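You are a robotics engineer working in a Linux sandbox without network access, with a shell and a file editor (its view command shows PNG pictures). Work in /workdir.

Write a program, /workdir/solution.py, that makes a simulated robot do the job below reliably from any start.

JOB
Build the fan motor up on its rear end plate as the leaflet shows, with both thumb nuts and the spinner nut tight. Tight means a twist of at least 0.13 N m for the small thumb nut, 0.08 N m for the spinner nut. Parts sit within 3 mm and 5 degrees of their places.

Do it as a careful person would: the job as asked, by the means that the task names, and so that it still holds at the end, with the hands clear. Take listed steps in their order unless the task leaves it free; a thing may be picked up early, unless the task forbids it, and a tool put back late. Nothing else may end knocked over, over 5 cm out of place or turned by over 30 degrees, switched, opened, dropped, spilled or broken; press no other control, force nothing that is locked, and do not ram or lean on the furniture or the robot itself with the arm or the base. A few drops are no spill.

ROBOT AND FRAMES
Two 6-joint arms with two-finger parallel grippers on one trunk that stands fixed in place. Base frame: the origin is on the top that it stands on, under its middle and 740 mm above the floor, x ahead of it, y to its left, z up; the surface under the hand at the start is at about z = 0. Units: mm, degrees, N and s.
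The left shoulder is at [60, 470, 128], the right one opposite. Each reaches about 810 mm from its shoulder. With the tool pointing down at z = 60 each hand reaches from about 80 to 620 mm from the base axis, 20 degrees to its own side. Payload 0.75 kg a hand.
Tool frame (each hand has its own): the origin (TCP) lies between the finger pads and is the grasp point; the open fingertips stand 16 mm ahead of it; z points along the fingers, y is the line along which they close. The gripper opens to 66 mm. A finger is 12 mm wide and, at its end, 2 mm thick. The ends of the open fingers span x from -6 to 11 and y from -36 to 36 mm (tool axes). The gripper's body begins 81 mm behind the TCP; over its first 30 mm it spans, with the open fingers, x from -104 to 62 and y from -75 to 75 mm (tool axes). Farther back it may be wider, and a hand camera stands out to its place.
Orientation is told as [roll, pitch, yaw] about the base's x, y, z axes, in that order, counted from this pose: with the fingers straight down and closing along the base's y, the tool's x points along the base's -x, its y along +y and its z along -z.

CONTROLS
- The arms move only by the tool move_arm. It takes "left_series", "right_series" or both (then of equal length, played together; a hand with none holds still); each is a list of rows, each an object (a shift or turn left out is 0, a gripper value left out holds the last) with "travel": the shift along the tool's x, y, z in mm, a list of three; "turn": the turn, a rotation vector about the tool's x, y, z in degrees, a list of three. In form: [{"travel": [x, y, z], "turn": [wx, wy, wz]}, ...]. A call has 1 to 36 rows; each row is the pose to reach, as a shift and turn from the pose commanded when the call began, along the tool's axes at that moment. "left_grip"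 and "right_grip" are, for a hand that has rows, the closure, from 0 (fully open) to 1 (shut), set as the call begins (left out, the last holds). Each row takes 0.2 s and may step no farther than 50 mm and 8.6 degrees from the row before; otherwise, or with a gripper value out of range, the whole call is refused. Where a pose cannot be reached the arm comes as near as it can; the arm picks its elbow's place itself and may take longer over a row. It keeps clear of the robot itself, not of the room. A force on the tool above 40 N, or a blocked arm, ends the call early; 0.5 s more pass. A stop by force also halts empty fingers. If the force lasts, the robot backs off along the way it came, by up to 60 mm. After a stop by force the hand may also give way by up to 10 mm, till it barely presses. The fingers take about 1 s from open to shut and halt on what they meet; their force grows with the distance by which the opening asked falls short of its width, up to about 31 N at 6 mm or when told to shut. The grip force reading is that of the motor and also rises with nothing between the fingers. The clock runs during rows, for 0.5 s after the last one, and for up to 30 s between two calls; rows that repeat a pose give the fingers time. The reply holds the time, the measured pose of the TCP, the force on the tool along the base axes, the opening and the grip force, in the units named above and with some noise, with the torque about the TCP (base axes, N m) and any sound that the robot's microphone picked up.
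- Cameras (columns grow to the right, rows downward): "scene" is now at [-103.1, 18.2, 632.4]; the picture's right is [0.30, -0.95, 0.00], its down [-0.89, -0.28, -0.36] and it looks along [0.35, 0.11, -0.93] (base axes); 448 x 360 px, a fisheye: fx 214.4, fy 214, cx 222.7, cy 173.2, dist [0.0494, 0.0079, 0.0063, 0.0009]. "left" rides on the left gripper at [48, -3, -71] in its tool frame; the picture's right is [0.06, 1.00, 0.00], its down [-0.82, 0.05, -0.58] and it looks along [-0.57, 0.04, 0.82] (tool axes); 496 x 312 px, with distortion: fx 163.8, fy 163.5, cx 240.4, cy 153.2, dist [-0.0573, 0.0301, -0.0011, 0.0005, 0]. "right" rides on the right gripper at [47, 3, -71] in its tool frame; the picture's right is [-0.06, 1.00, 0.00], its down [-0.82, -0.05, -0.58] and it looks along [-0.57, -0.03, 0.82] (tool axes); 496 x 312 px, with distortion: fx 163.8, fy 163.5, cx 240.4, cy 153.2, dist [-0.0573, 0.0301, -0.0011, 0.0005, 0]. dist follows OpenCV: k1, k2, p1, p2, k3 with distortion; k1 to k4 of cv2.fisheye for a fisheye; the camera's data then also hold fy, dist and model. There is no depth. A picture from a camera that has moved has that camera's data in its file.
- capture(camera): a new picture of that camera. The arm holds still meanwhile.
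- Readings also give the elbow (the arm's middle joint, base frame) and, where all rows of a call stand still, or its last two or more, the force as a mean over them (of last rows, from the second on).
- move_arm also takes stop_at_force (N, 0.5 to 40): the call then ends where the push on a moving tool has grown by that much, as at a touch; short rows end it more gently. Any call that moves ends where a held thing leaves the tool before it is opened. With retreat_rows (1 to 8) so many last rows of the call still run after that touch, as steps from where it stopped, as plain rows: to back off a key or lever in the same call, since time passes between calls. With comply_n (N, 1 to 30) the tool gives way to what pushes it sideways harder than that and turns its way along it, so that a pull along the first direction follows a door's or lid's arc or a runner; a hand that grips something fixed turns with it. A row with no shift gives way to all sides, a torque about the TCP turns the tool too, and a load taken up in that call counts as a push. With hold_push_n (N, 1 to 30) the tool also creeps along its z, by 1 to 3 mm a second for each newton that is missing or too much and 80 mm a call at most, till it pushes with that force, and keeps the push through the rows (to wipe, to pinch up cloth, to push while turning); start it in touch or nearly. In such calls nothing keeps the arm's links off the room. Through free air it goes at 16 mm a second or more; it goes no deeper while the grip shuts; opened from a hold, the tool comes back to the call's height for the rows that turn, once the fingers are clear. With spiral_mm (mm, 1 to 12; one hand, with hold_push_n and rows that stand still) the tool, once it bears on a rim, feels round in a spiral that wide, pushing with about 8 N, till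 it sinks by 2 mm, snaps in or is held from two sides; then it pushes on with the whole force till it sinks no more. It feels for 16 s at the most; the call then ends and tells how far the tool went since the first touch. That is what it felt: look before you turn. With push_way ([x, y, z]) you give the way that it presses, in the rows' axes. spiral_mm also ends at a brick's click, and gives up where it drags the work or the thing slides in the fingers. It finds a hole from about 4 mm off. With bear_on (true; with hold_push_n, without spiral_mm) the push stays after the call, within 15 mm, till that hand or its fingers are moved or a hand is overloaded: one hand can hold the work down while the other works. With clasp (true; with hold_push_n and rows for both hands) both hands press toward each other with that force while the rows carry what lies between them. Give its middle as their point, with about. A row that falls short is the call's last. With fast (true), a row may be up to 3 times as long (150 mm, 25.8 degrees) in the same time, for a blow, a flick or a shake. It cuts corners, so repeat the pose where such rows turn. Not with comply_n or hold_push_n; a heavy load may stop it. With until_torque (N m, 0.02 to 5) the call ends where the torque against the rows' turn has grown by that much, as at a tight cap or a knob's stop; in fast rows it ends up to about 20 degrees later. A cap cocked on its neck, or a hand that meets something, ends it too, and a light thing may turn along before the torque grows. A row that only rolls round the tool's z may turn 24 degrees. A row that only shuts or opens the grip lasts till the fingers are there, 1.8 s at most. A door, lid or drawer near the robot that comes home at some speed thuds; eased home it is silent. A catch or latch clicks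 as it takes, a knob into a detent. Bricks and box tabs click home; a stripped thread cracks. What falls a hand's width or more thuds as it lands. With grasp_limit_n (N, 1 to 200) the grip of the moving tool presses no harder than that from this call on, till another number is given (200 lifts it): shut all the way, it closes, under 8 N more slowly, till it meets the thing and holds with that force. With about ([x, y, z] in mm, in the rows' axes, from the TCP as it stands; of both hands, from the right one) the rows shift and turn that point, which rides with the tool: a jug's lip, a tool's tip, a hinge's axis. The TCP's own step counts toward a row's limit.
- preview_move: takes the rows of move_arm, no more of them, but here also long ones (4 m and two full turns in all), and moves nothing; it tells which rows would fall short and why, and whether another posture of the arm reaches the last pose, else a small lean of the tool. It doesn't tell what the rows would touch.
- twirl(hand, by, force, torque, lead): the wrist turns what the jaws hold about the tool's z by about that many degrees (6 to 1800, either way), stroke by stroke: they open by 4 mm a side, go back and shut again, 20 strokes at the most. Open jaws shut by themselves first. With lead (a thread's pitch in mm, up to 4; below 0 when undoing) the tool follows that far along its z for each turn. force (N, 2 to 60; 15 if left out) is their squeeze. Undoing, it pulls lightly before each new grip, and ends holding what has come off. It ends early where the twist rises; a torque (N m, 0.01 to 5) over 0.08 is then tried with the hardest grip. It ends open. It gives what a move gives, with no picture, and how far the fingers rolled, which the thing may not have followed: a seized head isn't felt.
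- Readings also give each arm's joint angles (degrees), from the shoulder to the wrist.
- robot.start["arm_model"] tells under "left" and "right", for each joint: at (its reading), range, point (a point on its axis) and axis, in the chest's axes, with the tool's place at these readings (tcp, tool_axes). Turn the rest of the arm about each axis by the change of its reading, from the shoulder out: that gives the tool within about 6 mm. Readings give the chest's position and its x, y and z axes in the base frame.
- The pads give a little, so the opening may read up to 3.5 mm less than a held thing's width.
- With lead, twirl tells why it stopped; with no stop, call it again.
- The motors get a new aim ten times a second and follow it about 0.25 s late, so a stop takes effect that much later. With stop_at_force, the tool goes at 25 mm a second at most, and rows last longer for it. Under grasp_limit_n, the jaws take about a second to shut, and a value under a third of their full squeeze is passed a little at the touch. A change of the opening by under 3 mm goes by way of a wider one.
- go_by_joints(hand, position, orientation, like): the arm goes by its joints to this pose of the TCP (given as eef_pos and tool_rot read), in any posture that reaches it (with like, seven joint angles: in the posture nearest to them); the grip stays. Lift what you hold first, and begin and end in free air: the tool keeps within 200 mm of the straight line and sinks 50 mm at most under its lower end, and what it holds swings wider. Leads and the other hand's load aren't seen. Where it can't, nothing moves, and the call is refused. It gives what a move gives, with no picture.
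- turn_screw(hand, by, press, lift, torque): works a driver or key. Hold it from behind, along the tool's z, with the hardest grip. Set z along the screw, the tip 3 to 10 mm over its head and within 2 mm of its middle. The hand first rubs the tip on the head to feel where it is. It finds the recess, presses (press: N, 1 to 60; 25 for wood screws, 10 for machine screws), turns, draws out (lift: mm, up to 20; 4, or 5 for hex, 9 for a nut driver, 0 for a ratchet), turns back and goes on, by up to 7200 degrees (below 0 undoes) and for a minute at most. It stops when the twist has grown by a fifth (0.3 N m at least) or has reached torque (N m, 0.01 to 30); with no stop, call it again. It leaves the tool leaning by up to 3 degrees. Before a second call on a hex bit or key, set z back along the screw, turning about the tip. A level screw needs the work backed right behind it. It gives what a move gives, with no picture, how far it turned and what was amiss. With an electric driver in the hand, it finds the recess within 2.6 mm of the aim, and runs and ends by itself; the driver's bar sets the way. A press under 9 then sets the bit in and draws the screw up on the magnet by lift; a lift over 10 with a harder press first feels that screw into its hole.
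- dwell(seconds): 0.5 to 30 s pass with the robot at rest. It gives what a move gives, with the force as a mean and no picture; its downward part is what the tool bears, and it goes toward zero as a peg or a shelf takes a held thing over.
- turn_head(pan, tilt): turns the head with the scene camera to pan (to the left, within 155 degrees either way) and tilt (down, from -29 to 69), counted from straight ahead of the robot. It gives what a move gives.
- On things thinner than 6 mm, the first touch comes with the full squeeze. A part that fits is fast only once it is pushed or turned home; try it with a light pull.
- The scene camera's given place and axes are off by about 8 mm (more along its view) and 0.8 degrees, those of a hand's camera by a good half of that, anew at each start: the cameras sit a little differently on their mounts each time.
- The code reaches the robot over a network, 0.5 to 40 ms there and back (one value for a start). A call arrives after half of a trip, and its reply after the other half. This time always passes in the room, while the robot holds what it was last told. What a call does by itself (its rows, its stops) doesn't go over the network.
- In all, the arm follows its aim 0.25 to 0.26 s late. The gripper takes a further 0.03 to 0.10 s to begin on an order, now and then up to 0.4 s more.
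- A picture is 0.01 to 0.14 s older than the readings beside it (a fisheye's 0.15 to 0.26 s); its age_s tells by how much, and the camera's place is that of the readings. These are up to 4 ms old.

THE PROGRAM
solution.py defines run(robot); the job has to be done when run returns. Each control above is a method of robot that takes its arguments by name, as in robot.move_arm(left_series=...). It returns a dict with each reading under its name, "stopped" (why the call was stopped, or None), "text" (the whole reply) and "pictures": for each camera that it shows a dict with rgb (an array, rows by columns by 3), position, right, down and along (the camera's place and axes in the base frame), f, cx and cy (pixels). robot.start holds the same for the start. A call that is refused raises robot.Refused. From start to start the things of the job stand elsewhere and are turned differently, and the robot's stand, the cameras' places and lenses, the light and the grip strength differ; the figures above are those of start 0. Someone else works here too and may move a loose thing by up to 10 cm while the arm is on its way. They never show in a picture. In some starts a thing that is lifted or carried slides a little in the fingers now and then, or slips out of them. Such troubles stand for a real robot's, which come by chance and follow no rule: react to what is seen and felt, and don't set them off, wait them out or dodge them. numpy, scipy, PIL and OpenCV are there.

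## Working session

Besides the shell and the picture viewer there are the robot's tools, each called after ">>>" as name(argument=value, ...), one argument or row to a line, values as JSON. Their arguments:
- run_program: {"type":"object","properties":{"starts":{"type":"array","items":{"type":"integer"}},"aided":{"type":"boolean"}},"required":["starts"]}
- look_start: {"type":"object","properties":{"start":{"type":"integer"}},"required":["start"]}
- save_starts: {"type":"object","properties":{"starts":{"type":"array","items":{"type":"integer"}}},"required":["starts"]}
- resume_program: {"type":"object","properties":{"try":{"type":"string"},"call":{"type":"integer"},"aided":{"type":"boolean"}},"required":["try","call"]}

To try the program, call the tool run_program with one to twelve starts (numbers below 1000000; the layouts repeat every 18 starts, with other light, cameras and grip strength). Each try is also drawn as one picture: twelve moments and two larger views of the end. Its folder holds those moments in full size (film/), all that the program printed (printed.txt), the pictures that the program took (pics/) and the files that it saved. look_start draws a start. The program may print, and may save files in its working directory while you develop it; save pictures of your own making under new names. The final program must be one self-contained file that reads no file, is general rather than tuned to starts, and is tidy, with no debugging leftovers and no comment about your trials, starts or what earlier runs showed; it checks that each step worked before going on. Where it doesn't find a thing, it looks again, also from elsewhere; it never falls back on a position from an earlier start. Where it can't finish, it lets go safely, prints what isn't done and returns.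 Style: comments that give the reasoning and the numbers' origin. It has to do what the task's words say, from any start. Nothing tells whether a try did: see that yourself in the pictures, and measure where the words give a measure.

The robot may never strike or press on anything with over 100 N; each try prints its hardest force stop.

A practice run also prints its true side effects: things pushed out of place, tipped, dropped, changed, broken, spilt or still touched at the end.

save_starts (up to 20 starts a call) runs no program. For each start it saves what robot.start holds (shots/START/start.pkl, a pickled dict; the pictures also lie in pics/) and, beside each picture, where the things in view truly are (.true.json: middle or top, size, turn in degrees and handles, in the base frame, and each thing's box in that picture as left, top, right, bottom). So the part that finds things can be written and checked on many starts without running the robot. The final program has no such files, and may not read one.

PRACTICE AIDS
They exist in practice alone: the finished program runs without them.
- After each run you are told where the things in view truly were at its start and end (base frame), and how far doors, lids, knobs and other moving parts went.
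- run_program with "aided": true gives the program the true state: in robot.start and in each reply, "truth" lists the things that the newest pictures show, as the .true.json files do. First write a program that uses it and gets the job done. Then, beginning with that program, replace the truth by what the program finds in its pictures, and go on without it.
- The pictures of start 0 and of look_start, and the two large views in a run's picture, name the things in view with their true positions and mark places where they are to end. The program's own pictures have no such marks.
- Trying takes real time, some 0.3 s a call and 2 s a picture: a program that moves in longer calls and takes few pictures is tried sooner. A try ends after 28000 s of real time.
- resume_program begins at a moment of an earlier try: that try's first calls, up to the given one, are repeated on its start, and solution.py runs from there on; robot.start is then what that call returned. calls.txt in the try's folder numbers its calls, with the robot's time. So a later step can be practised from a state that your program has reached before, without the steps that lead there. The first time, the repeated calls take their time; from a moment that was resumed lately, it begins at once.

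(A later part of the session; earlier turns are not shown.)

```bash
cd /workdir && wc -l src/*.py && cat src/a_head.py src/b_kin.py src/h_arm.py
```

```text
   10 src/a_head.py
  115 src/b_kin.py
   97 src/c_view.py
  140 src/d_calib.py
  158 src/e_shapes.py
   90 src/f_edges.py
   95 src/g_parts.py
  170 src/h_arm.py
   38 src/i_room.py
  166 src/j_find.py
  132 src/k_bench.py
  292 src/l_job.py
  291 src/m_build.py
   16 src/n_run.py
 1810 total
"""Builds the fan motor on its rear end plate, in the order of the leaflet."""
from dataclasses import dataclass

import cv2
import numpy as np
from scipy.optimize import least_squares
from scipy.spatial import ConvexHull, KDTree
from scipy.spatial.transform import Rotation

UP = np.array([0.0, 0.0, 1.0])


# ---------------------------------------------------------------- kinematics

DOWN = np.diag([-1.0, 1.0, -1.0])       # tool axes at orientation [0, 0, 0]
# Link lengths, from robot.start["arm_model"].
UPPER_ARM = np.array([59.55, 0.0, 300.0])
FOREARM = 300.0
HAND = 200.0
TIP = np.array([3.3, 0.45, 16.0])       # the middle between the fingertips, in the tool frame
FULL_OPENING = 66.0
SIGN = {"left": 1, "right": -1}


def turn(vector):
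    """Rotation matrix of a rotation vector in degrees."""
    return Rotation.from_rotvec(vector, degrees=True).as_matrix()


def turn_between(a, b):
    """Rotation vector in degrees (outer frame) that takes the axes a to b."""
    return Rotation.from_matrix(b @ a.T).as_rotvec(degrees=True)


def about_y(angle):
    c, s = np.cos(np.radians(angle)), np.sin(np.radians(angle))
    return np.array([[c, 0, s], [0, 1, 0], [-s, 0, c]])


def about_z(angle):
    c, s = np.cos(np.radians(angle)), np.sin(np.radians(angle))
    return np.array([[c, -s, 0], [s, c, 0], [0, 0, 1]])


def tool_axes(yaw, pitch=0.0, roll=0.0):
    return Rotation.from_euler("xyz", [roll, pitch, yaw], degrees=True).as_matrix() @ DOWN


def wrap(angle, period=360.0):
    return (angle + period / 2) % period - period / 2


def shoulder(side):
    return np.array([60.0, 470.0 * SIGN[side], 128.0])


def forward(side, q):
    """Tool position and axes for six joint angles."""
    s = SIGN[side]
    axes = about_z(-s * q[0]) @ about_y(q[1])
    elbow = shoulder(side) + axes @ UPPER_ARM
    axes = axes @ about_y(q[2])
    wrist = elbow + axes[:, 2] * FOREARM
    axes = axes @ about_z(-s * q[3]) @ about_y(q[4]) @ about_z(-s * q[5])
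    return wrist + axes[:, 2] * HAND, axes


def inverse(side, position, axes):
    """Joint angles, elbow up. Beyond its reach the arm comes out straight."""
    s = SIGN[side]
    wrist = position - axes[:, 2] * HAND - shoulder(side)
    span, upper = np.linalg.norm(wrist), np.linalg.norm(UPPER_ARM)
    crank = np.arctan2(UPPER_ARM[0], UPPER_ARM[2])
    lift = np.arccos(np.clip((upper**2 + span**2 - FOREARM**2) / (2 * upper * span), -1, 1))
    bend = np.arccos(np.clip((span**2 - upper**2 - FOREARM**2) / (2 * upper * FOREARM), -1, 1))
    swing, q1, q2 = np.degrees([np.arctan2(wrist[1], wrist[0]),
                                np.arctan2(np.hypot(*wrist[:2]), wrist[2]) - lift - crank,
                                bend + crank])
    m = (about_z(swing) @ about_y(q1 + q2)).T @ axes
    q3, q4, q5 = np.degrees([np.arctan2(m[1, 2], m[0, 2]), np.arccos(m[2, 2]),
                             np.arctan2(m[2, 1], -m[2, 0])])
    return np.array([-s * swing, q1, q2, -s * q3, q4, -s * q5])


def gravity(side, q):
    """How much of its full gravity load each joint bears (about 1 when stretched out)."""
    upper = np.sin(np.radians(q[1] + 11.2))
    fore = np.sin(np.radians(q[1] + q[2]))
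    hand = about_y(q[1] + q[2]) @ about_z(-SIGN[side] * q[3]) @ about_y(q[4])[:, 2]
    return np.array([0, 0.75 * upper + 0.55 * fore + 0.2 * hand[0], fore + 0.35 * hand[0],
                     SIGN[side] * hand[1] * np.cos(np.radians(q[1] + q[2] - 90)), hand[0], 0])


# Where the hand cameras sit in the tool frame, by the data beside their pictures.
MOUNT = {"left": (np.array([47.7, -2.6, -71.8]), turn([-28.07, -26.47, 83.63])),
         "right": (np.array([47.3, 2.9, -71.5]), turn([-26.86, -28.53, 90.21]))}


class Errors:
    """How one arm truly stands, given its readings: offset and sag of each joint, seat of the camera."""

    SPREAD = np.array([0.8, 0.6, 0.7, 2.5, 2.5, 2.5, 0.3, 0.6, 0.4, 0.4, 3.5, 3.5, 3.5, 0.3, 0.3, 0.3])

    def __init__(self, side, values=None):
        self.side = side
        self.values = np.zeros(len(self.SPREAD)) if values is None else values

    def joint_error(self, q):
        return self.values[:6] + np.r_[0, self.values[6:10], 0] * gravity(self.side, q)

    def tool(self, q):
        return forward(self.side, q + self.joint_error(q))

    def mount(self):
        position, axes = MOUNT[self.side]
        return position + self.values[10:13], turn(self.values[13:16]) @ axes

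    def camera(self, q):
        (position, axes), (offset, turned) = self.tool(q), self.mount()
        return position + axes @ offset, axes @ turned

    def joints(self, position, axes):
        """The readings at which the tool truly has this pose."""
        true = inverse(self.side, position, axes)
        return true - self.joint_error(true - self.joint_error(true))


# ---------------------------------------------------------------------- arms

# Friction holds each joint back by about this much (degrees) on its way.
SLACK = np.array([0.27, 0.55, 0.45, 0.3, 0.12, 0.27])
STRAIGHTEST = 26.0          # the elbow's reading; at 11 degrees the arm is stretched out


class Trouble(Exception):
    """A step did not work."""


class Arm:
    """Moves one arm by the true pose of its fingertips, making up for friction and sag."""

    def __init__(self, robot, side):
        self.robot, self.side, self.errors = robot, side, Errors(side)
        self.lead = np.zeros(6)         # how far each joint's command is ahead of the joint
        self.held = None                # the thing in the fingers, told in the frame of their tips
        self.read(robot.start)

    def read(self, reply):
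        roll, pitch, yaw = reply[self.side + "_tool_rot"]
        self.q = inverse(self.side, np.array(reply[self.side + "_eef_pos"]), tool_axes(yaw, pitch, roll))
        position, self.axes = self.errors.tool(self.q)
        self.tip = position + self.axes @ TIP
        self.opening = reply[self.side + "_grip_width"]
        self.reply = reply
        return reply

    def joints(self, tip, axes):
        return self.errors.joints(tip - axes @ TIP, axes)

    def reaches(self, tip, axes):
        """Whether the pose can be had with the elbow still bent and the wrist clear of its stops."""
        q = self.joints(tip, axes)
        return STRAIGHTEST < q[2] < 168 and abs(q[3]) < 80 and 15 < q[4] < 122 and abs(q[5]) < 165

    def leaned(self, tip, axes):
        """These axes, leaning away from the shoulder as far as it takes to reach the point."""
        outward = (tip - shoulder(self.side)) * [1, 1, 0]
        hinge = np.cross(outward, UP) / np.linalg.norm(outward)
        for angle in range(0, 42, 2):
            if self.joints(tip, turn(angle * hinge) @ axes)[2] > STRAIGHTEST:
                break
        return turn(angle * hinge) @ axes

    def command(self, q, lead):
        """The commanded pose that leaves the joints at q; the shoulder and elbow sag by half a degree."""
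        return forward(self.side, q + lead - np.array([0, 0.45, 0.45, 0, 0, 0]) * gravity(self.side, q))

    def rows(self, poses):
        start, start_axes = self.command(self.q, self.lead)
        rows = [np.zeros(6)]
        for position, axes in poses:
            row = np.r_[(position - start) @ start_axes, turn_between(start_axes, axes) @ start_axes]
            # A row may step 50 mm and 8.6 degrees at most.
            far = np.linalg.norm(row[:3] - rows[-1][:3]) / 49
            wide = np.linalg.norm(turn_between(turn(rows[-1][3:]), turn(row[3:]))) / 8.4
            rows += list(np.linspace(rows[-1], row, int(max(far, wide)) + 2)[1:])
        return [{"travel": row[:3].tolist(), "turn": row[3:].tolist()} for row in rows[1:]]

    def send(self, rows, opening=None, **options):
        options[self.side + "_series"] = rows
        if opening is not None:
            options[self.side + "_grip"] = float(np.clip(1 - opening / FULL_OPENING, 0, 1))
        self.read(self.robot.move_arm(**options))
        if self.reply["stopped"]:
            self.lead = np.zeros(6)     # a stop sets the command to where the arm is
            if not {"spiral_mm", "until_torque"} & set(options):
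                raise Trouble(self.reply["stopped"])

    def follow(self, path, **options):
        """Goes through a list of joint angles, each joint's command leading by its friction."""
        # 26 rows turn by less than half a circle, so their rotation vectors do not flip.
        for first in range(0, len(path), 26):
            lead, start, last, poses = self.lead, self.q, self.q, []
            for q in path[first:first + 26]:
                lead, last = np.where(abs(q - last) > 0.03, np.sign(q - last) * SLACK, lead), q
                poses.append(self.command(q, lead))
            self.send(self.rows(poses), **options)
            # Where a joint stops is partly chance, so only half of its miss is put down to the command.
            blame = np.where(abs(last - start) > 0.3, 0.5, 0)
            self.lead = np.clip(lead - (1 - blame) * (self.q - last), -2 * SLACK, 2 * SLACK)

    def path(self, poses, step=35.0):
        """Joint angles along straight lines through the poses (tip, axes), a row apart."""
        path, tip, axes = [], self.tip, self.axes
        for next_tip, next_axes in poses:
            turning = turn_between(axes, next_axes)
            if abs(turning[2]) > 60:
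                # The wrist has stops, so a wide turn goes the way that its joint can.
                rolled = (self.joints(next_tip, next_axes) - self.joints(tip, axes))[5] * SIGN[self.side]
                if rolled * turning[2] < 0:
                    turning = turning * (1 - 360 / np.linalg.norm(turning))
            count = int(max(1, np.ceil(np.linalg.norm(next_tip - tip) / step), np.ceil(np.linalg.norm(turning) / 6.5)))
            path += [self.joints(tip + (next_tip - tip) * i / count, turn(turning * i / count) @ axes)
                     for i in range(1, count + 1)]
            tip, axes = next_tip, next_axes
        return path

    def go(self, *poses, step=35.0, rest=1, **options):
        path = self.path(poses, step)
        self.follow(path + path[-1:] * rest, **options)
        if np.linalg.norm(self.tip - poses[-1][0]) > 15:
            self.lead = np.zeros(6)
            raise Trouble(f"the {self.side} hand fell short of its pose")

    def rest(self, rows=2, **options):
        self.send([{"travel": [0, 0, 0]}] * rows, **options)

    def roll(self, angle, pace=23.5, wait=0, **options):
        """Turns the hand about its own axis, clockwise as seen from above, after waiting for some rows.

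        Returns the torque against the turn, with the wrist's friction in it."""
        count, before = int(abs(angle) / pace) + 1, self.q
        steps = [0] * wait + [angle * i / count for i in range(1, count + 1)] + [angle]
        self.send([{"turn": [0, 0, float(step)]} for step in steps], **options)
        if not self.reply["stopped"]:
            self.lead = np.r_[(self.lead + before - self.q)[:5], np.sign(self.q - before)[5] * SLACK[5]]
        return self.reply[self.side + "_moment"][2]

    def roll_to(self, axes, **options):
        self.roll(SIGN[self.side] * (self.q - self.joints(self.tip, axes))[5], **options)

    def settle(self, tip, axes, tolerance=0.7, tries=5, rise=7.0):
        """Comes down onto a pose. Joints that stick cannot be nudged, so a miss means a new approach."""
        goal = self.joints(tip, axes)
        above = self.joints(tip + rise * UP, axes)
        way = np.where([0, 1, 1, 0, 1, 0], np.sign(goal - above), 1)
        # Joints that the descent does not move are backed off by enough to take up their slack.
        above = goal - way * np.maximum(abs(goal - above), [0.2, 0.4, 0.4, 0.6, 0.4, 0.8])
        for attempt in range(tries):
            poses = [self.command(above, -way * SLACK)] * 2
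            poses += [self.command(goal + (above - goal) * left, way * SLACK) for left in (0.75, 0.5, 0.25, 0, 0)]
            self.send(self.rows(poses))
            self.lead = way * SLACK - (self.q - goal) * (0.5 if attempt else 0.3)
            off = self.tip - tip
            if np.hypot(off[0], off[1]) < tolerance and abs(off[2]) < 2 * tolerance:
                break
        return off

    def downward(self):
        """The way straight down, along the commanded tool's axes."""
        start, axes = self.command(self.q, self.lead)
        way = (self.command(self.joints(self.tip - 30 * UP, self.axes), self.lead)[0] - start) @ axes
        return way / np.linalg.norm(way)

    def press(self, newtons, distance=0.0, **options):
        """Sinks straight down till the tool bears on something with that force, or for about that distance."""
        # Through free air it goes 2 to 3 mm a row.
        self.rest(int(np.clip(distance / 2.3 + 2, 2, 36)), hold_push_n=newtons, push_way=self.downward().tolist(), **options)

    def ease(self):
        """Takes the push off after a press, which leaves the command about 11 mm below the hand."""
        if not self.reply["stopped"]:
            self.send([{"travel": (-8 * self.downward()).tolist()}])
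        self.lead = np.zeros(6)

    def carried(self):
        return self.held.out_of(self.tip, self.axes)

    def pose_for(self, foot, axes):
        """The hand's pose with these axes that puts the held thing's foot at a point."""
        return foot - axes @ self.held.position, axes

    def look(self):
        picture = self.robot.capture(camera=self.side)["pictures"][self.side]
        return View(picture, self.errors, self.q, self.opening)
```

```bash
cd /workdir && cat src/g_parts.py src/k_bench.py
```

```text
# --------------------------------------------------------------------- parts

@dataclass(eq=False)
class Kind:
    """What the parts of one kind have in common. Sizes and colours are measured from pictures of them."""
    name: str
    shape: list             # solids, standing on z = 0
    rings: tuple            # a height, and the diameters of circles there that show from above
    paint: tuple            # diameter and height of a circle on which it has its colour
    colour: tuple           # logarithms of red / green, blue / green and brightness, against the table's
    colour_spread: tuple
    width: float = 0.0      # where it is gripped
    grip: float = 0.0       # the fingertips above its foot
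    feet: tuple = (0.0,)    # heights at which it may lie
    square: bool = False

    @property
    def height(self):
        return max(solid.top for solid in self.shape)

    @property
    def large(self):
        return self.height > 25 or self.width > 25


def ring(width, height, bore, rings=()):
    return [Prism(width, 0, height, holes=[(0, 0, bore)], rings=rings)]


CENTRE = (0.0, 0.0)
STUDS = [(22.75, -22.75), (-22.75, 22.75)]
VENTS = [(19.05, 19.05, 9.7), (-19.05, -19.05, 9.7)]
PLATE_LEVEL = 30.0          # the rear end plate's top above the table: the fixture's z = 0
STUD_TOP = 70.0
RAIL = 17.0                 # the wooden rests that bearings and washers lie on

FIXTURE = Kind("rear end plate",
               [Prism(58, -4, 0, corner=6.4, holes=VENTS + [(0, 0, 9.3)]), Prism(25.3, 0, 2.6, holes=[(0, 0, 21.2)]),
                Prism(73.4, -PLATE_LEVEL, -18.2, corner=4, length=111.7)]
               + [Prism(5, 0, STUD_TOP, at=stud) for stud in STUDS]
               + [Prism(8, -18.2, -18.1, at=(x, y)) for x in (-28.9, 28.9) for y in (-49, 49)],
               (3, (24, 9.3)), (36, 0), (-0.1, 0.19, 0.42), (0.06, 0.07, 0.25), feet=(PLATE_LEVEL,))
BEARING = Kind("bearing", ring(22, 7, 8, rings=(17.6, 12.2)),
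               (7, (22, 12.2)), (15, 7), (-0.08, 0.17, -0.25), (0.06, 0.07, 0.3), 22, 3.8, (RAIL, 0))
SLEEVE = Kind("sleeve", ring(11.9, 16, 6.4),
              (16, (11.9, 6.4)), (9, 14), (-0.09, 0.16, 0.23), (0.06, 0.07, 0.25), 12, 10)
STATOR = Kind("stator", [Prism(58, 8, 28, corner=6.6, holes=[(*stud, 8) for stud in STUDS] + [(0, 0, 32.3)]),
                         Prism(49, 28, 34.5, holes=[(0, 0, 34.4)]), Prism(49, 0, 8, holes=[(0, 0, 34.4)])],
              (33, (49, 34.4)), (42, 34), (0.38, -0.26, -0.36), (0.12, 0.12, 0.3), 58, 15, square=True)
ROTOR = Kind("rotor", [Prism(7, 0, 26), Prism(30, 26, 45), Prism(7, 45, 91.5), Prism(5.3, 91.5, 127)],
             (45, (30,)), (20, 45), (-0.09, 0.17, 0.1), (0.06, 0.07, 0.3), 7, 82)
SPACER = Kind("red spacer", ring(13.8, 12.5, 7.8),
              (13, (13.8, 7.8)), (10.5, 11), (0.7, 0.1, -0.33), (0.22, 0.1, 0.3), 14, 6)
PLATE = Kind("front end plate", [Prism(58, 0, 4, corner=6.4, holes=[(*stud, 6.2) for stud in STUDS] + VENTS + [(0, 0, 9.6)]),
                                 Prism(25.4, 4, 7.3, holes=[(0, 0, 9.6)])],
             (7.3, (25.4, 9.6)), (36, 4), (-0.12, 0.18, 0.38), (0.06, 0.07, 0.25), 58, -0.3, (1.7, 8.7, 16.7), square=True)
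WASHER = Kind("washer", ring(14.4, 2.3, 7),
              (3, (14.4, 7)), (10.7, 2), (0.0, 0.07, -0.5), (0.1, 0.1, 0.25), 14.5, -1.5, (RAIL, 0))
NUT = Kind("thumb nut", ring(16.5, 14, 6.5),
           (13, (16.5, 6.5)), (11.5, 13), (0.02, -0.4, 0.1), (0.12, 0.16, 0.4), 16.5, 6)
COLLAR = Kind("blue collar", ring(17.8, 8.3, 6.2),
              (9, (17.8, 6.2)), (12, 8), (-0.38, 0.59, -0.03), (0.14, 0.14, 0.3), 18, 2.5)
IMPELLER = Kind("impeller", ring(28, 21.5, 7.5) + [Blades(120, 0, 12)],
                (20, (28, 7.5)), (20, 21), (-0.75, 0.21, -0.04), (0.22, 0.1, 0.3), 28, 17)
SPINNER = Kind("spinner nut", [Prism(23.4, 0, 10), Dome(22.3, 10, 23.3)],
               (9, (23.4,)), (14, 18), (-0.05, 0.16, -0.86), (0.08, 0.08, 0.28), 23.5, 3.5)
KINDS = [FIXTURE, STATOR, IMPELLER, ROTOR, PLATE, SPINNER, BEARING, COLLAR, SPACER, NUT, WASHER, SLEEVE]


@dataclass(eq=False)
class Step:
    """One part's place on the rear end plate. Heights are those of its foot, and add up from the parts' sizes."""
    kind: Kind
    at: tuple
    seat: float         # where it ends
    entries: tuple      # where, on its way down, it meets a post or a hole
    thread: float = 0.0     # how far above its seat it rests before it is screwed down


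SHAFT_TOP = 118.5
STEPS = [Step(BEARING, CENTRE, 0, (3,)),
         *[Step(SLEEVE, stud, 0, (STUD_TOP,)) for stud in STUDS],
         Step(STATOR, CENTRE, 8, (STUD_TOP - 8,)),
         Step(ROTOR, CENTRE, -8.7, (19,)),
         Step(SPACER, CENTRE, 36.3, (SHAFT_TOP,)),
         Step(BEARING, CENTRE, 49, (SHAFT_TOP,)),
         *[Step(SLEEVE, stud, 36, (STUD_TOP,)) for stud in STUDS],
         Step(PLATE, CENTRE, 52, (SHAFT_TOP + 2, STUD_TOP)),
         *[Step(WASHER, stud, 56.3, (STUD_TOP + 1,)) for stud in STUDS],
         *[Step(NUT, stud, 59, (STUD_TOP,), 6.3) for stud in STUDS],
         Step(COLLAR, CENTRE, 79.5, (SHAFT_TOP,)),
         Step(IMPELLER, CENTRE, 88.7, (SHAFT_TOP,)),
         Step(SPINNER, CENTRE, 111, (SHAFT_TOP,), 6.0)]


# ------------------------------------------------------------------ planning

TABLE = np.array([[-40.0, -440.0], [620.0, 600.0]])     # the corners of what the hands can reach of it
WORK_YAW = -45.0        # against the rear plate: the fingers then open across the line of studs and shaft


def mid_table(tip):
    """The nearest point where the hand can turn, clear of the mast, the leaflet and the arms' feet."""
    return np.clip(tip, [200, -320, 0], [380, 320, 500])


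def out_of_reach(places):
    """How far places lie beyond where the left hand, which builds the motor, grips with ease from above."""
    return np.linalg.norm(places - shoulder("left")[:2], axis=-1) - 550


@dataclass
class Grasp:
    arm: Arm
    axes: np.ndarray
    opening: float
    direct: bool        # whether the part can go onto the motor in this grip
    room: float
    merit: float


class Bench:
    """What is known to stand where, and the ways of the hands among it."""

    def __init__(self):
        self.wanted = [step.kind for step in STEPS]     # the kinds that are still loose
        self.loose = {}                 # the parts found of them, with their merits
        self.built = []                 # the rear end plate and the parts on it
        self.tall = np.zeros((0, 3))    # spots on high things, such as the leaflets
        self.clutter = np.zeros((0, 2))     # edges of low things, such as the wooden rests
        self.doubted = []               # sightings that did not hold from near
        self.faint = []                 # parts that were taken for gone
        self.tried = []                 # parts, with the axes of the hand that went for them

    def place_of(self, step):
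        return Thing(step.kind, self.built[0].at(*step.at, step.seat), self.built[0].axes)

    def things(self, without=None):
        return [thing for thing in self.built + list(self.loose) if thing is not without]

    def obstacles(self, without=None):
        return np.vstack([OWN_PARTS, self.tall] + [thing.cloud() for thing in self.things(without)])

    def note_tall(self, points):
        for thing in self.things():
            points = points[~covers(thing, points, 12)]
        points = points[points[:, 2] > 30]
        # A spot with no neighbours is a mismatch.
        self.tall = points[KDTree(points).query_ball_point(points, 30, return_length=True) >= 3]

    def note_clutter(self, patch):
        # The table's grain stays under 0.3.
        edges = np.max([abs(patch.edges(level)) for level in (9, RAIL, 26)], axis=0)
        points = patch.place(np.argwhere(edges[::2, ::2] > 0.4) * 2)
        for thing in self.loose:
            points = points[~covers(thing, points, 10 if thing.kind.large else 6)]
        inside = ((self.clutter >= patch.low) & (self.clutter < patch.place(patch.size))).all(1)
        self.clutter = np.vstack([self.clutter[~inside], points])

    def missing(self, view):
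        """The loose parts that a view should show well, and does not."""
        gone = []
        for thing in self.loose:
            if (np.linalg.norm(view.position - thing.position) < 320 and nearest_views([view], thing, 1)
                    and not any(alike(thing, other) for other in self.faint)):
                others = [other for other in self.things(thing) if np.linalg.norm(other.position - thing.position) < 200]
                # Parts that are there score 0.4 or more, the bare table 0.3 at most.
                if (len(thing.edges(view, others)[0]) > 0.7 * len(thing.edges(view)[0])
                        and search(thing, [view], 5, others=others)[1] < 0.33):
                    gone.append(thing)
        return gone

    def carry_height(self, arm):
        """A height at which the fingertips, and what hangs below them, pass over all parts."""
        hang = arm.held.kind.grip + 0.3 * np.ptp(arm.held.cloud()[:, 0]) / 2 if arm.held else 0
        return max([170] + [thing.position[2] + thing.kind.height + 16 + hang for thing in self.things()])

    def room_at(self, arm, thing, axes, opening, obstacles):
        """How clear the hand stays as it comes to a part and grips it; None where it cannot get there."""
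        tip, above = thing.at(z=thing.kind.grip), thing.at(z=thing.kind.height + 22)
        wrist, foot = (tip - axes[:, 2] * HAND)[:2], shoulder(arm.side)[:2]
        # The forearm, some 70 mm wide, must pass the mast, and the hand's body the low things.
        if (not arm.reaches(tip, axes) or np.linalg.norm(np.linspace(foot, wrist, 40), axis=1).min() < 78
                or (tip + BODY_CORNERS @ axes.T)[..., 2].min() < 32):
            return None
        high = np.r_[tip[:2], 180]
        poses = [(tip, opening), (tip, thing.kind.width), (above, min(FULL_OPENING, thing.kind.width + 36))]
        poses += [(point, FULL_OPENING) for point in np.linspace(high, mid_table(high), 3)]
        return min(clearance(point, arm.leaned(point, axes), width, obstacles) for point, width in poses)

    def grasps(self, arm, thing, yaws, pitches, obstacles):
        kind = thing.kind
        obstacles = obstacles[np.linalg.norm(obstacles[:, :2] - thing.position[:2], axis=1) < 280]
        clutter = self.clutter[np.linalg.norm(self.clutter - thing.position[:2], axis=1) < 60] - thing.position[:2]
        for yaw in yaws:
            for pitch in pitches:
                axes = thing.axes @ tool_axes(yaw - thing.yaw(), pitch)
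                for gap in (16, 9):
                    opening = min(FULL_OPENING, kind.width + gap)
                    room = self.room_at(arm, thing, axes, opening, obstacles)
                    if room is None:
                        break
                    along, across = abs(clutter @ about_z(yaw)[:2, :2]).T
                    under = ((along < 10) & (across > kind.width / 2) & (across < opening / 2 + 8)).sum()
                    lowest = thing.at(z=kind.grip)[2] - abs(axes[2, 1]) * opening / 2 - abs(axes[2, 0]) * 6
                    direct = arm.side == "left" and pitch == 0
                    failures = sum(alike(thing, other) and abs(axes[:, 1] @ old[:, 1]) > 0.85 for other, old in self.tried)
                    # Room counts up to 9 mm; clutter under the fingers, a detour and an odd pose count against it.
                    merit = (min(room, 9) + 0.03 * room - 0.25 * under - 0.15 * abs(pitch) - 4 * (not direct) - 2 * (gap < 16)
                             + 2 * min(lowest, 0) - abs(arm.joints(thing.position, axes)[5]) / 120 - 3 * failures)
                    yield Grasp(arm, axes, opening, direct, room, merit)
                    if room > 7:
                        break

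    def spots(self, thing, side):
        """Free places in this hand's reach. Those away from the motor and within the left hand's reach come first."""
        places = np.array([(x, y) for x in range(110, 430, 10) for y in range(-260, 400, 10)], float)
        reach = np.linalg.norm(places - shoulder(side)[:2], axis=1)
        places = places[(reach > 240) & (reach < 570)]
        radius = np.linalg.norm(thing.cloud()[:, :2] - thing.position[:2], axis=1).max()
        room = KDTree(np.vstack([self.obstacles(thing)[:, :2], self.clutter])).query(places)[0] - radius
        near = np.maximum(0, 150 - np.linalg.norm(places - self.built[0].position[:2], axis=1))
        merit = np.minimum(room, 40) - 0.3 * near - 0.02 * np.linalg.norm(places - thing.position[:2], axis=1)
        merit -= np.where(out_of_reach(places) > 0, 60 + out_of_reach(places), 0)
        return [places[i] for i in np.argsort(-merit) if room[i] > 4]
```

```bash
cd /workdir && cat src/l_job.py
```

```text
# ------------------------------------------------------------------ handling

# The left hand's round over the table (x, y, z of the tips, yaw, pitch, roll); the right hand's is its mirror
# image. The tilts and turns let the pictures tell the errors of the single joints apart.
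ROUND = [(260, 440, 200, 0, 0, 0), (380, 420, 190, 0, 8, 0), (380, 280, 175, 0, 0, 10), (380, 140, 190, 0, 5, -10),
         (360, 20, 175, 0, 0, 0), (270, 20, 190, 0, 10, 0), (270, 160, 175, 0, 15, 0), (270, 300, 190, 0, -12, 0),
         (150, 250, 175, 0, 10, 0), (150, 130, 190, 0, 0, 12), (160, 20, 175, 0, 8, 0),
         (170, 60, 175, -60, 0, 0), (290, 30, 175, -90, 0, 0), (330, 150, 180, -100, 10, 0), (340, 290, 190, -90, 0, -12),
         (300, 410, 175, -120, 0, 0), (200, 240, 175, -170, 0, 0),
         (180, 130, 180, 80, 0, 0), (310, 70, 175, 70, 0, 0), (330, 230, 180, 90, 10, 0), (300, 370, 175, 90, 0, 12)]
LOOKOUTS = [(side, (x, sign * y, z), about_z(sign * yaw) @ tool_axes(0, pitch, sign * roll))
            for side, sign in SIGN.items() for x, y, z, yaw, pitch, roll in ROUND if side == "left" or y < 400]

OFF_AXIS = np.array([2.5, 0, 0])    # from a nut to the fingertips' middle, so that it lies near the wrist's axis


class Handling:
    """Finds the parts, picks them up and sets them down."""

    def __init__(self, robot):
        self.arms = {side: Arm(robot, side) for side in SIGN}
        self.left, self.right = self.arms.values()
        self.out = {self.left, self.right}      # the arms that are not parked
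        self.bench = Bench()
        self.views = {}                         # the newest view from each lookout
        self.unsure = None                      # a place where the hands may have upset something

    # Ways

    def travel(self, arm, tip, axes, **options):
        """Goes up, across and down, with the other arm out of the way."""
        if arm not in self.out:
            for other in list(self.out):
                self.park(other)
            self.out.add(arm)
        height = self.bench.carry_height(arm)
        start, end = np.r_[arm.tip[:2], max(height, arm.tip[2])], np.r_[tip[:2], max(height, tip[2])]
        points = [arm.tip + 25 * UP, start, start] if arm.tip[2] < height - 25 else [start]
        poses = [(point, arm.axes) for point in points]
        if np.linalg.norm(turn_between(arm.axes, axes)) > 35 or np.linalg.norm(end - start) > 170:
            poses += [(mid_table(start), arm.axes), (mid_table(end), axes)]
        poses += [(end, axes)] + [(np.array(tip, float), axes)] * bool(tip[2] < height)
        arm.go(*[(point, arm.leaned(point, turned)) for point, turned in poses], rest=2, **options)

    def park(self, arm):
        self.travel(arm, np.array([250.0, 420 * SIGN[arm.side], 230]), tool_axes(0))
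        self.out.discard(arm)

    # Looking

    def look_from(self, numbers):
        for number in sorted(numbers):
            side, tip, axes = LOOKOUTS[number]
            self.travel(self.arms[side], np.array(tip, float), axes, opening=FULL_OPENING, step=42)
            self.views[number] = self.arms[side].look()
            note("survey", number, quiet=True)  #dev
        return [self.views[number] for number in numbers]

    def first_survey(self):
        """Calibrates the arms on a round of pictures, and finds the rear end plate and the parts in them."""
        bench = self.bench
        self.park(self.right)
        for _ in range(2):
            views = self.look_from(range(len(LOOKOUTS)))
            calibration = Calibration(views, {side: arm.errors for side, arm in self.arms.items()})
            found = find(Patch(views, *TABLE), [FIXTURE] + bench.wanted, {}, [], [])
            if any(thing.kind is FIXTURE and merit > 0.4 for thing, merit in found.items()):
                break
        else:
            raise Trouble("the rear end plate is not to be seen")
        calibration.add_landmarks([thing for thing, merit in found.items() if merit > 0.45 and thing.kind is not PLATE])
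        for arm in self.arms.values():
            arm.read(arm.reply)
        for thing, merit in found.items():
            lean = 2 * (thing.kind is PLATE)
            thing = fit(thing, nearest_views(views, thing, 8), [5, 5, 4, lean, lean, 2], reaches=(4, 3, 2, 1.5, 1, 1))[0]
            if thing.kind is FIXTURE:
                bench.built.append(thing)
            else:
                bench.loose[levelled(thing)] = merit
        bench.note_tall(calibration.points)
        bench.note_clutter(Patch(views, *TABLE))
        note("errors", {side: arm.errors.values for side, arm in self.arms.items()}, quiet=True)  #dev
        note("found", bench.loose)  #dev
        # Close views from three sides give the plate's pose in the posture that the arm will work in.
        views, above = [], bench.built[0].at(z=115)
        self.travel(self.left, above, tool_axes(45))
        for yaw in (45, WORK_YAW, -135):
            self.left.go((above, tool_axes(yaw)), rest=2)
            views.append(self.left.look())
        note("fixture", bench.built[0])  #dev
        bench.built[0], share = fit(bench.built[0], views, [2, 2, 1, 0, 0, 1], list(bench.loose))
        note("fixture", bench.built[0], share)  #dev
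        if share < 0.3:
            raise Trouble("the rear end plate could not be measured")

    def survey(self, place=None):
        """Looks again for the loose parts round a place, or all over the table."""
        bench, numbers, corners = self.bench, list(self.views), TABLE
        if place is not None:
            spot = np.r_[place[:2], 10][None]
            numbers = sorted((number for number in numbers if self.views[number].shows(spot)[0]),
                             key=lambda number: np.linalg.norm(self.views[number].position - spot))[:9]
            # Things are moved by up to 100 mm.
            corners = place[:2] + np.array([[-130], [130]])
        patch = Patch(self.look_from(numbers), *corners)
        # What the new views would not show well stays as it is known.
        known = {thing: merit for thing, merit in bench.loose.items()
                 if (abs(thing.position[:2] - corners.mean(0)) > np.ptp(corners, axis=0) / 2 - 30).any()
                 or len(nearest_views(patch.views, thing, 3)) < 3}
        found = find(patch, bench.wanted, known, bench.built, bench.doubted)
        bench.loose = {levelled(thing): merit for thing, merit in found.items()}
        bench.note_clutter(patch)
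        note("found", place, bench.loose)  #dev

    def watch(self, arm):
        """Takes a picture, and makes sure that the parts in it are still where they were."""
        view = arm.look()
        gone = self.bench.missing(view)
        note("watch", gone, quiet=not gone)  #dev
        if gone:
            for thing in gone:
                del self.bench.loose[thing]
            self.survey(gone[0].position)
            self.bench.faint += gone
            raise Trouble(f"a {gone[0].kind.name} was not where it had been")
        return view

    def part(self, kind):
        """A loose part of a kind: of those that were seen well the nearest to the motor, as it may get in the way."""
        for _ in range(2):
            parts = [thing for thing in self.bench.loose if thing.kind is kind]
            if parts:
                return max(parts, key=lambda thing: (min(self.bench.loose[thing], 0.5),
                                                     -np.linalg.norm(thing.position - self.bench.built[0].position)))
            self.survey()
        raise Trouble(f"no {kind.name} is to be seen")

    # Picking up and setting down

    def best_grasp(self, thing, more=()):
        """The best way for either hand to take a part, even if more things were to stand about."""
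        if thing.kind.square:
            yaws = thing.yaw() + np.arange(0, 360, 90)
        elif thing.kind is WASHER and thing.position[2] > 5:
            # It is too thin to be gripped above its rail, so the fingers go down on either side of that.
            yaws = across_rail(list(self.views.values()), thing) + np.array([90, -90])
        else:
            yaws = np.arange(0, 360, 15)
        obstacles = np.vstack([self.bench.obstacles(thing)] + [other.cloud() for other in more])
        grasps = list(self.bench.grasps(self.left, thing, yaws, [0], obstacles))
        if not any(grasp.merit > 5 for grasp in grasps):
            grasps += self.bench.grasps(self.left, thing, yaws, [-24, -12, 12, 24, 32], obstacles)
            # The right hand helps if it can pass the part on, or else to bring it nearer.
            if (any(out_of_reach(spot) < 0 for spot in self.bench.spots(thing, "right")[:1])
                    or not any(grasp.room > 3 for grasp in grasps)):
                grasps += self.bench.grasps(self.right, thing, yaws, [-24, -12, 0, 12, 24], obstacles)
        return max(grasps, key=lambda grasp: grasp.merit + 3 * min(grasp.room - 1.5, 0), default=None)

    def pick(self, thing, grasp):
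        if grasp is None or grasp.room < -3:
            raise Trouble(f"the fingers have no room at the {thing.kind.name}")
        arm, axes, kind = grasp.arm, grasp.axes, thing.kind
        note("pick", thing, arm.side, "yaw %.0f lean %.0f room %.1f merit %.1f open %.0f" % (np.degrees(np.arctan2(-axes[0, 1], axes[1, 1])), np.degrees(np.arccos(min(1, -axes[2, 2]))), grasp.room, grasp.merit, grasp.opening))  #dev
        self.travel(arm, np.r_[thing.position[:2], self.bench.carry_height(arm)], axes, opening=FULL_OPENING)
        self.watch(arm)
        above = thing.at(z=kind.height + 22)
        arm.go((above, arm.leaned(above, axes)), opening=min(FULL_OPENING, kind.width + 36), rest=2)
        view, others = self.watch(arm), self.bench.things(thing)
        seen, score = search(thing, [view], 8, others=others)
        lean = 1.5 * (thing.tilt() > 1)
        seen, share = fit(seen, [view], [2, 2, 0.3, lean, lean, 3 * kind.square], others)
        note("seen", seen, seen.position - thing.position, score, share, colour_misfit(seen, [view]))  #dev
        if score < 0.38:
            del self.bench.loose[thing]
            self.bench.doubted.append(thing)
            self.survey(thing.position)
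            raise Trouble(f"the {kind.name} did not show from near")
        self.bench.tried.append((thing, axes))
        self.unsure = thing.position
        axes = seen.axes @ thing.axes.T @ axes
        tip = seen.at(z=kind.grip) + axes @ OFF_AXIS * (kind in (NUT, SPINNER) and grasp.direct)
        tip[2] = max(tip[2], 1.0 + 6 * abs(axes[2, 0]))
        above = tip + (kind.height - kind.grip + 4) * UP
        arm.go((above, arm.leaned(above, axes)), opening=grasp.opening)
        arm.settle(tip + min(kind.height - kind.grip + 3, 15) * UP, axes, 1.0)
        arm.go((tip + UP, axes), step=5)
        if kind is WASHER and seen.position[2] < 5:
            arm.press(2, 3)
            arm.ease()
        elif abs(arm.tip - tip).max() > 0.8:
            arm.settle(tip, axes, 0.7, tries=3, rise=5)
        arm.rest(1, opening=0)
        note("shut", arm.tip - tip, arm.opening, arm.reply[arm.side + "_grip_force"])  #dev
        del self.bench.loose[thing]
        # Closing, the fingers centre it between them.
        arm.held = seen.within(arm.tip, arm.axes)
        arm.held.position[1] = 0
        self.check_grip(arm)
        arm.go((arm.tip + 22 * UP, arm.leaned(arm.tip + 22 * UP, axes)), step=7, rest=2)
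        self.examine(arm)
        self.unsure = None

    def check_grip(self, arm):
        # The pads give, so the opening reads up to 3.5 mm less than the width.
        if not -3.5 < arm.opening - arm.held.kind.width < 2:
            raise Trouble(f"the {arm.held.kind.name} is not held right")

    def examine(self, arm):
        """Measures how the part sits in the fingers."""
        self.check_grip(arm)
        view = arm.look()
        seen, share = fit(arm.carried(), [view], [0.6, 0.5, 0.15, 0.5, 0.7, 2 * arm.held.kind.square], frame=arm.axes)
        note("held", arm.held, seen.within(arm.tip, arm.axes).position - arm.held.position, share, arm.opening)  #dev
        arm.held = seen.within(arm.tip, arm.axes)

    def lower(self, arm, height, newtons):
        """Lowers the held part till it bears on something. Returns how far its foot then is above a height."""
        left = arm.carried().position[2] - height
        for _ in range(12):
            arm.press(newtons, left + 3)
            self.check_grip(arm)
            before, left = left, arm.carried().position[2] - height
            note("press", left, quiet=True)  #dev
            if left < 0.8 or before - left < 1.2:
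                break
        return left

    def set_down(self, arm):
        """Stands the held part on a free spot, from where the left hand can take it well."""
        bench, held = self.bench, arm.held
        kind, obstacles, best = held.kind, bench.obstacles(), (-np.inf, None, None)
        for spot in bench.spots(Thing(kind, arm.carried().position), arm.side)[:150]:
            for yaw in range(0, 360, 30):
                thing = Thing(kind, (*spot, min(kind.feet)), about_z(yaw))
                axes = thing.axes @ held.axes.T
                room = bench.room_at(arm, thing, axes, min(FULL_OPENING, kind.width + 12), obstacles)
                if room is not None:
                    best = max(best, (min(room, 12) - abs(arm.joints(thing.position, axes)[5]) / 120, thing, axes),
                               key=lambda option: option[0])
            if best[0] > 8:
                break
        room, thing, axes = best
        if room < 0:
            raise Trouble(f"there is no free spot for the {kind.name}")
        note("set down", thing, room)  #dev
        self.travel(arm, *arm.pose_for(thing.at(z=16), axes))
        self.examine(arm)
        axes = thing.axes @ arm.held.axes.T
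        arm.settle(*arm.pose_for(thing.at(z=4), axes), 1.5)
        self.lower(arm, thing.position[2] + max(0, -kind.grip), 2)
        arm.ease()
        down = arm.carried()
        note("down", down)  #dev
        self.release(arm)
        above = np.r_[arm.tip[:2], kind.height + 15]
        arm.go((above, arm.leaned(above, axes)), step=12)
        thing = Thing(kind, (*down.position[:2], thing.position[2]), about_z(down.yaw()))
        bench.loose[thing] = 1.0
        return thing

    def release(self, arm, gap=11):
        arm.rest(3, opening=min(FULL_OPENING, arm.held.kind.width + gap))
        arm.held = None

    def shift(self, thing):
        """Moves a part to a free spot."""
        grasp = self.best_grasp(thing)
        self.pick(thing, grasp)
        return self.set_down(grasp.arm)

    def recover(self):
        """After a trouble: puts down what is still held, and looks again where things may have moved.

        Tells whether it put something down."""
        put_down = False
        for arm in self.arms.values():
            if arm.held is not None:
                try:
                    self.check_grip(arm)
                    self.set_down(arm)
                    put_down = True
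                except Trouble:
                    self.unsure = arm.carried().position
                    arm.rest(3, opening=min(FULL_OPENING, max(arm.opening, arm.held.kind.width) + 11))
                    arm.held = None
        if self.unsure is not None:
            self.survey(self.unsure)
            self.unsure = None
        return put_down
```

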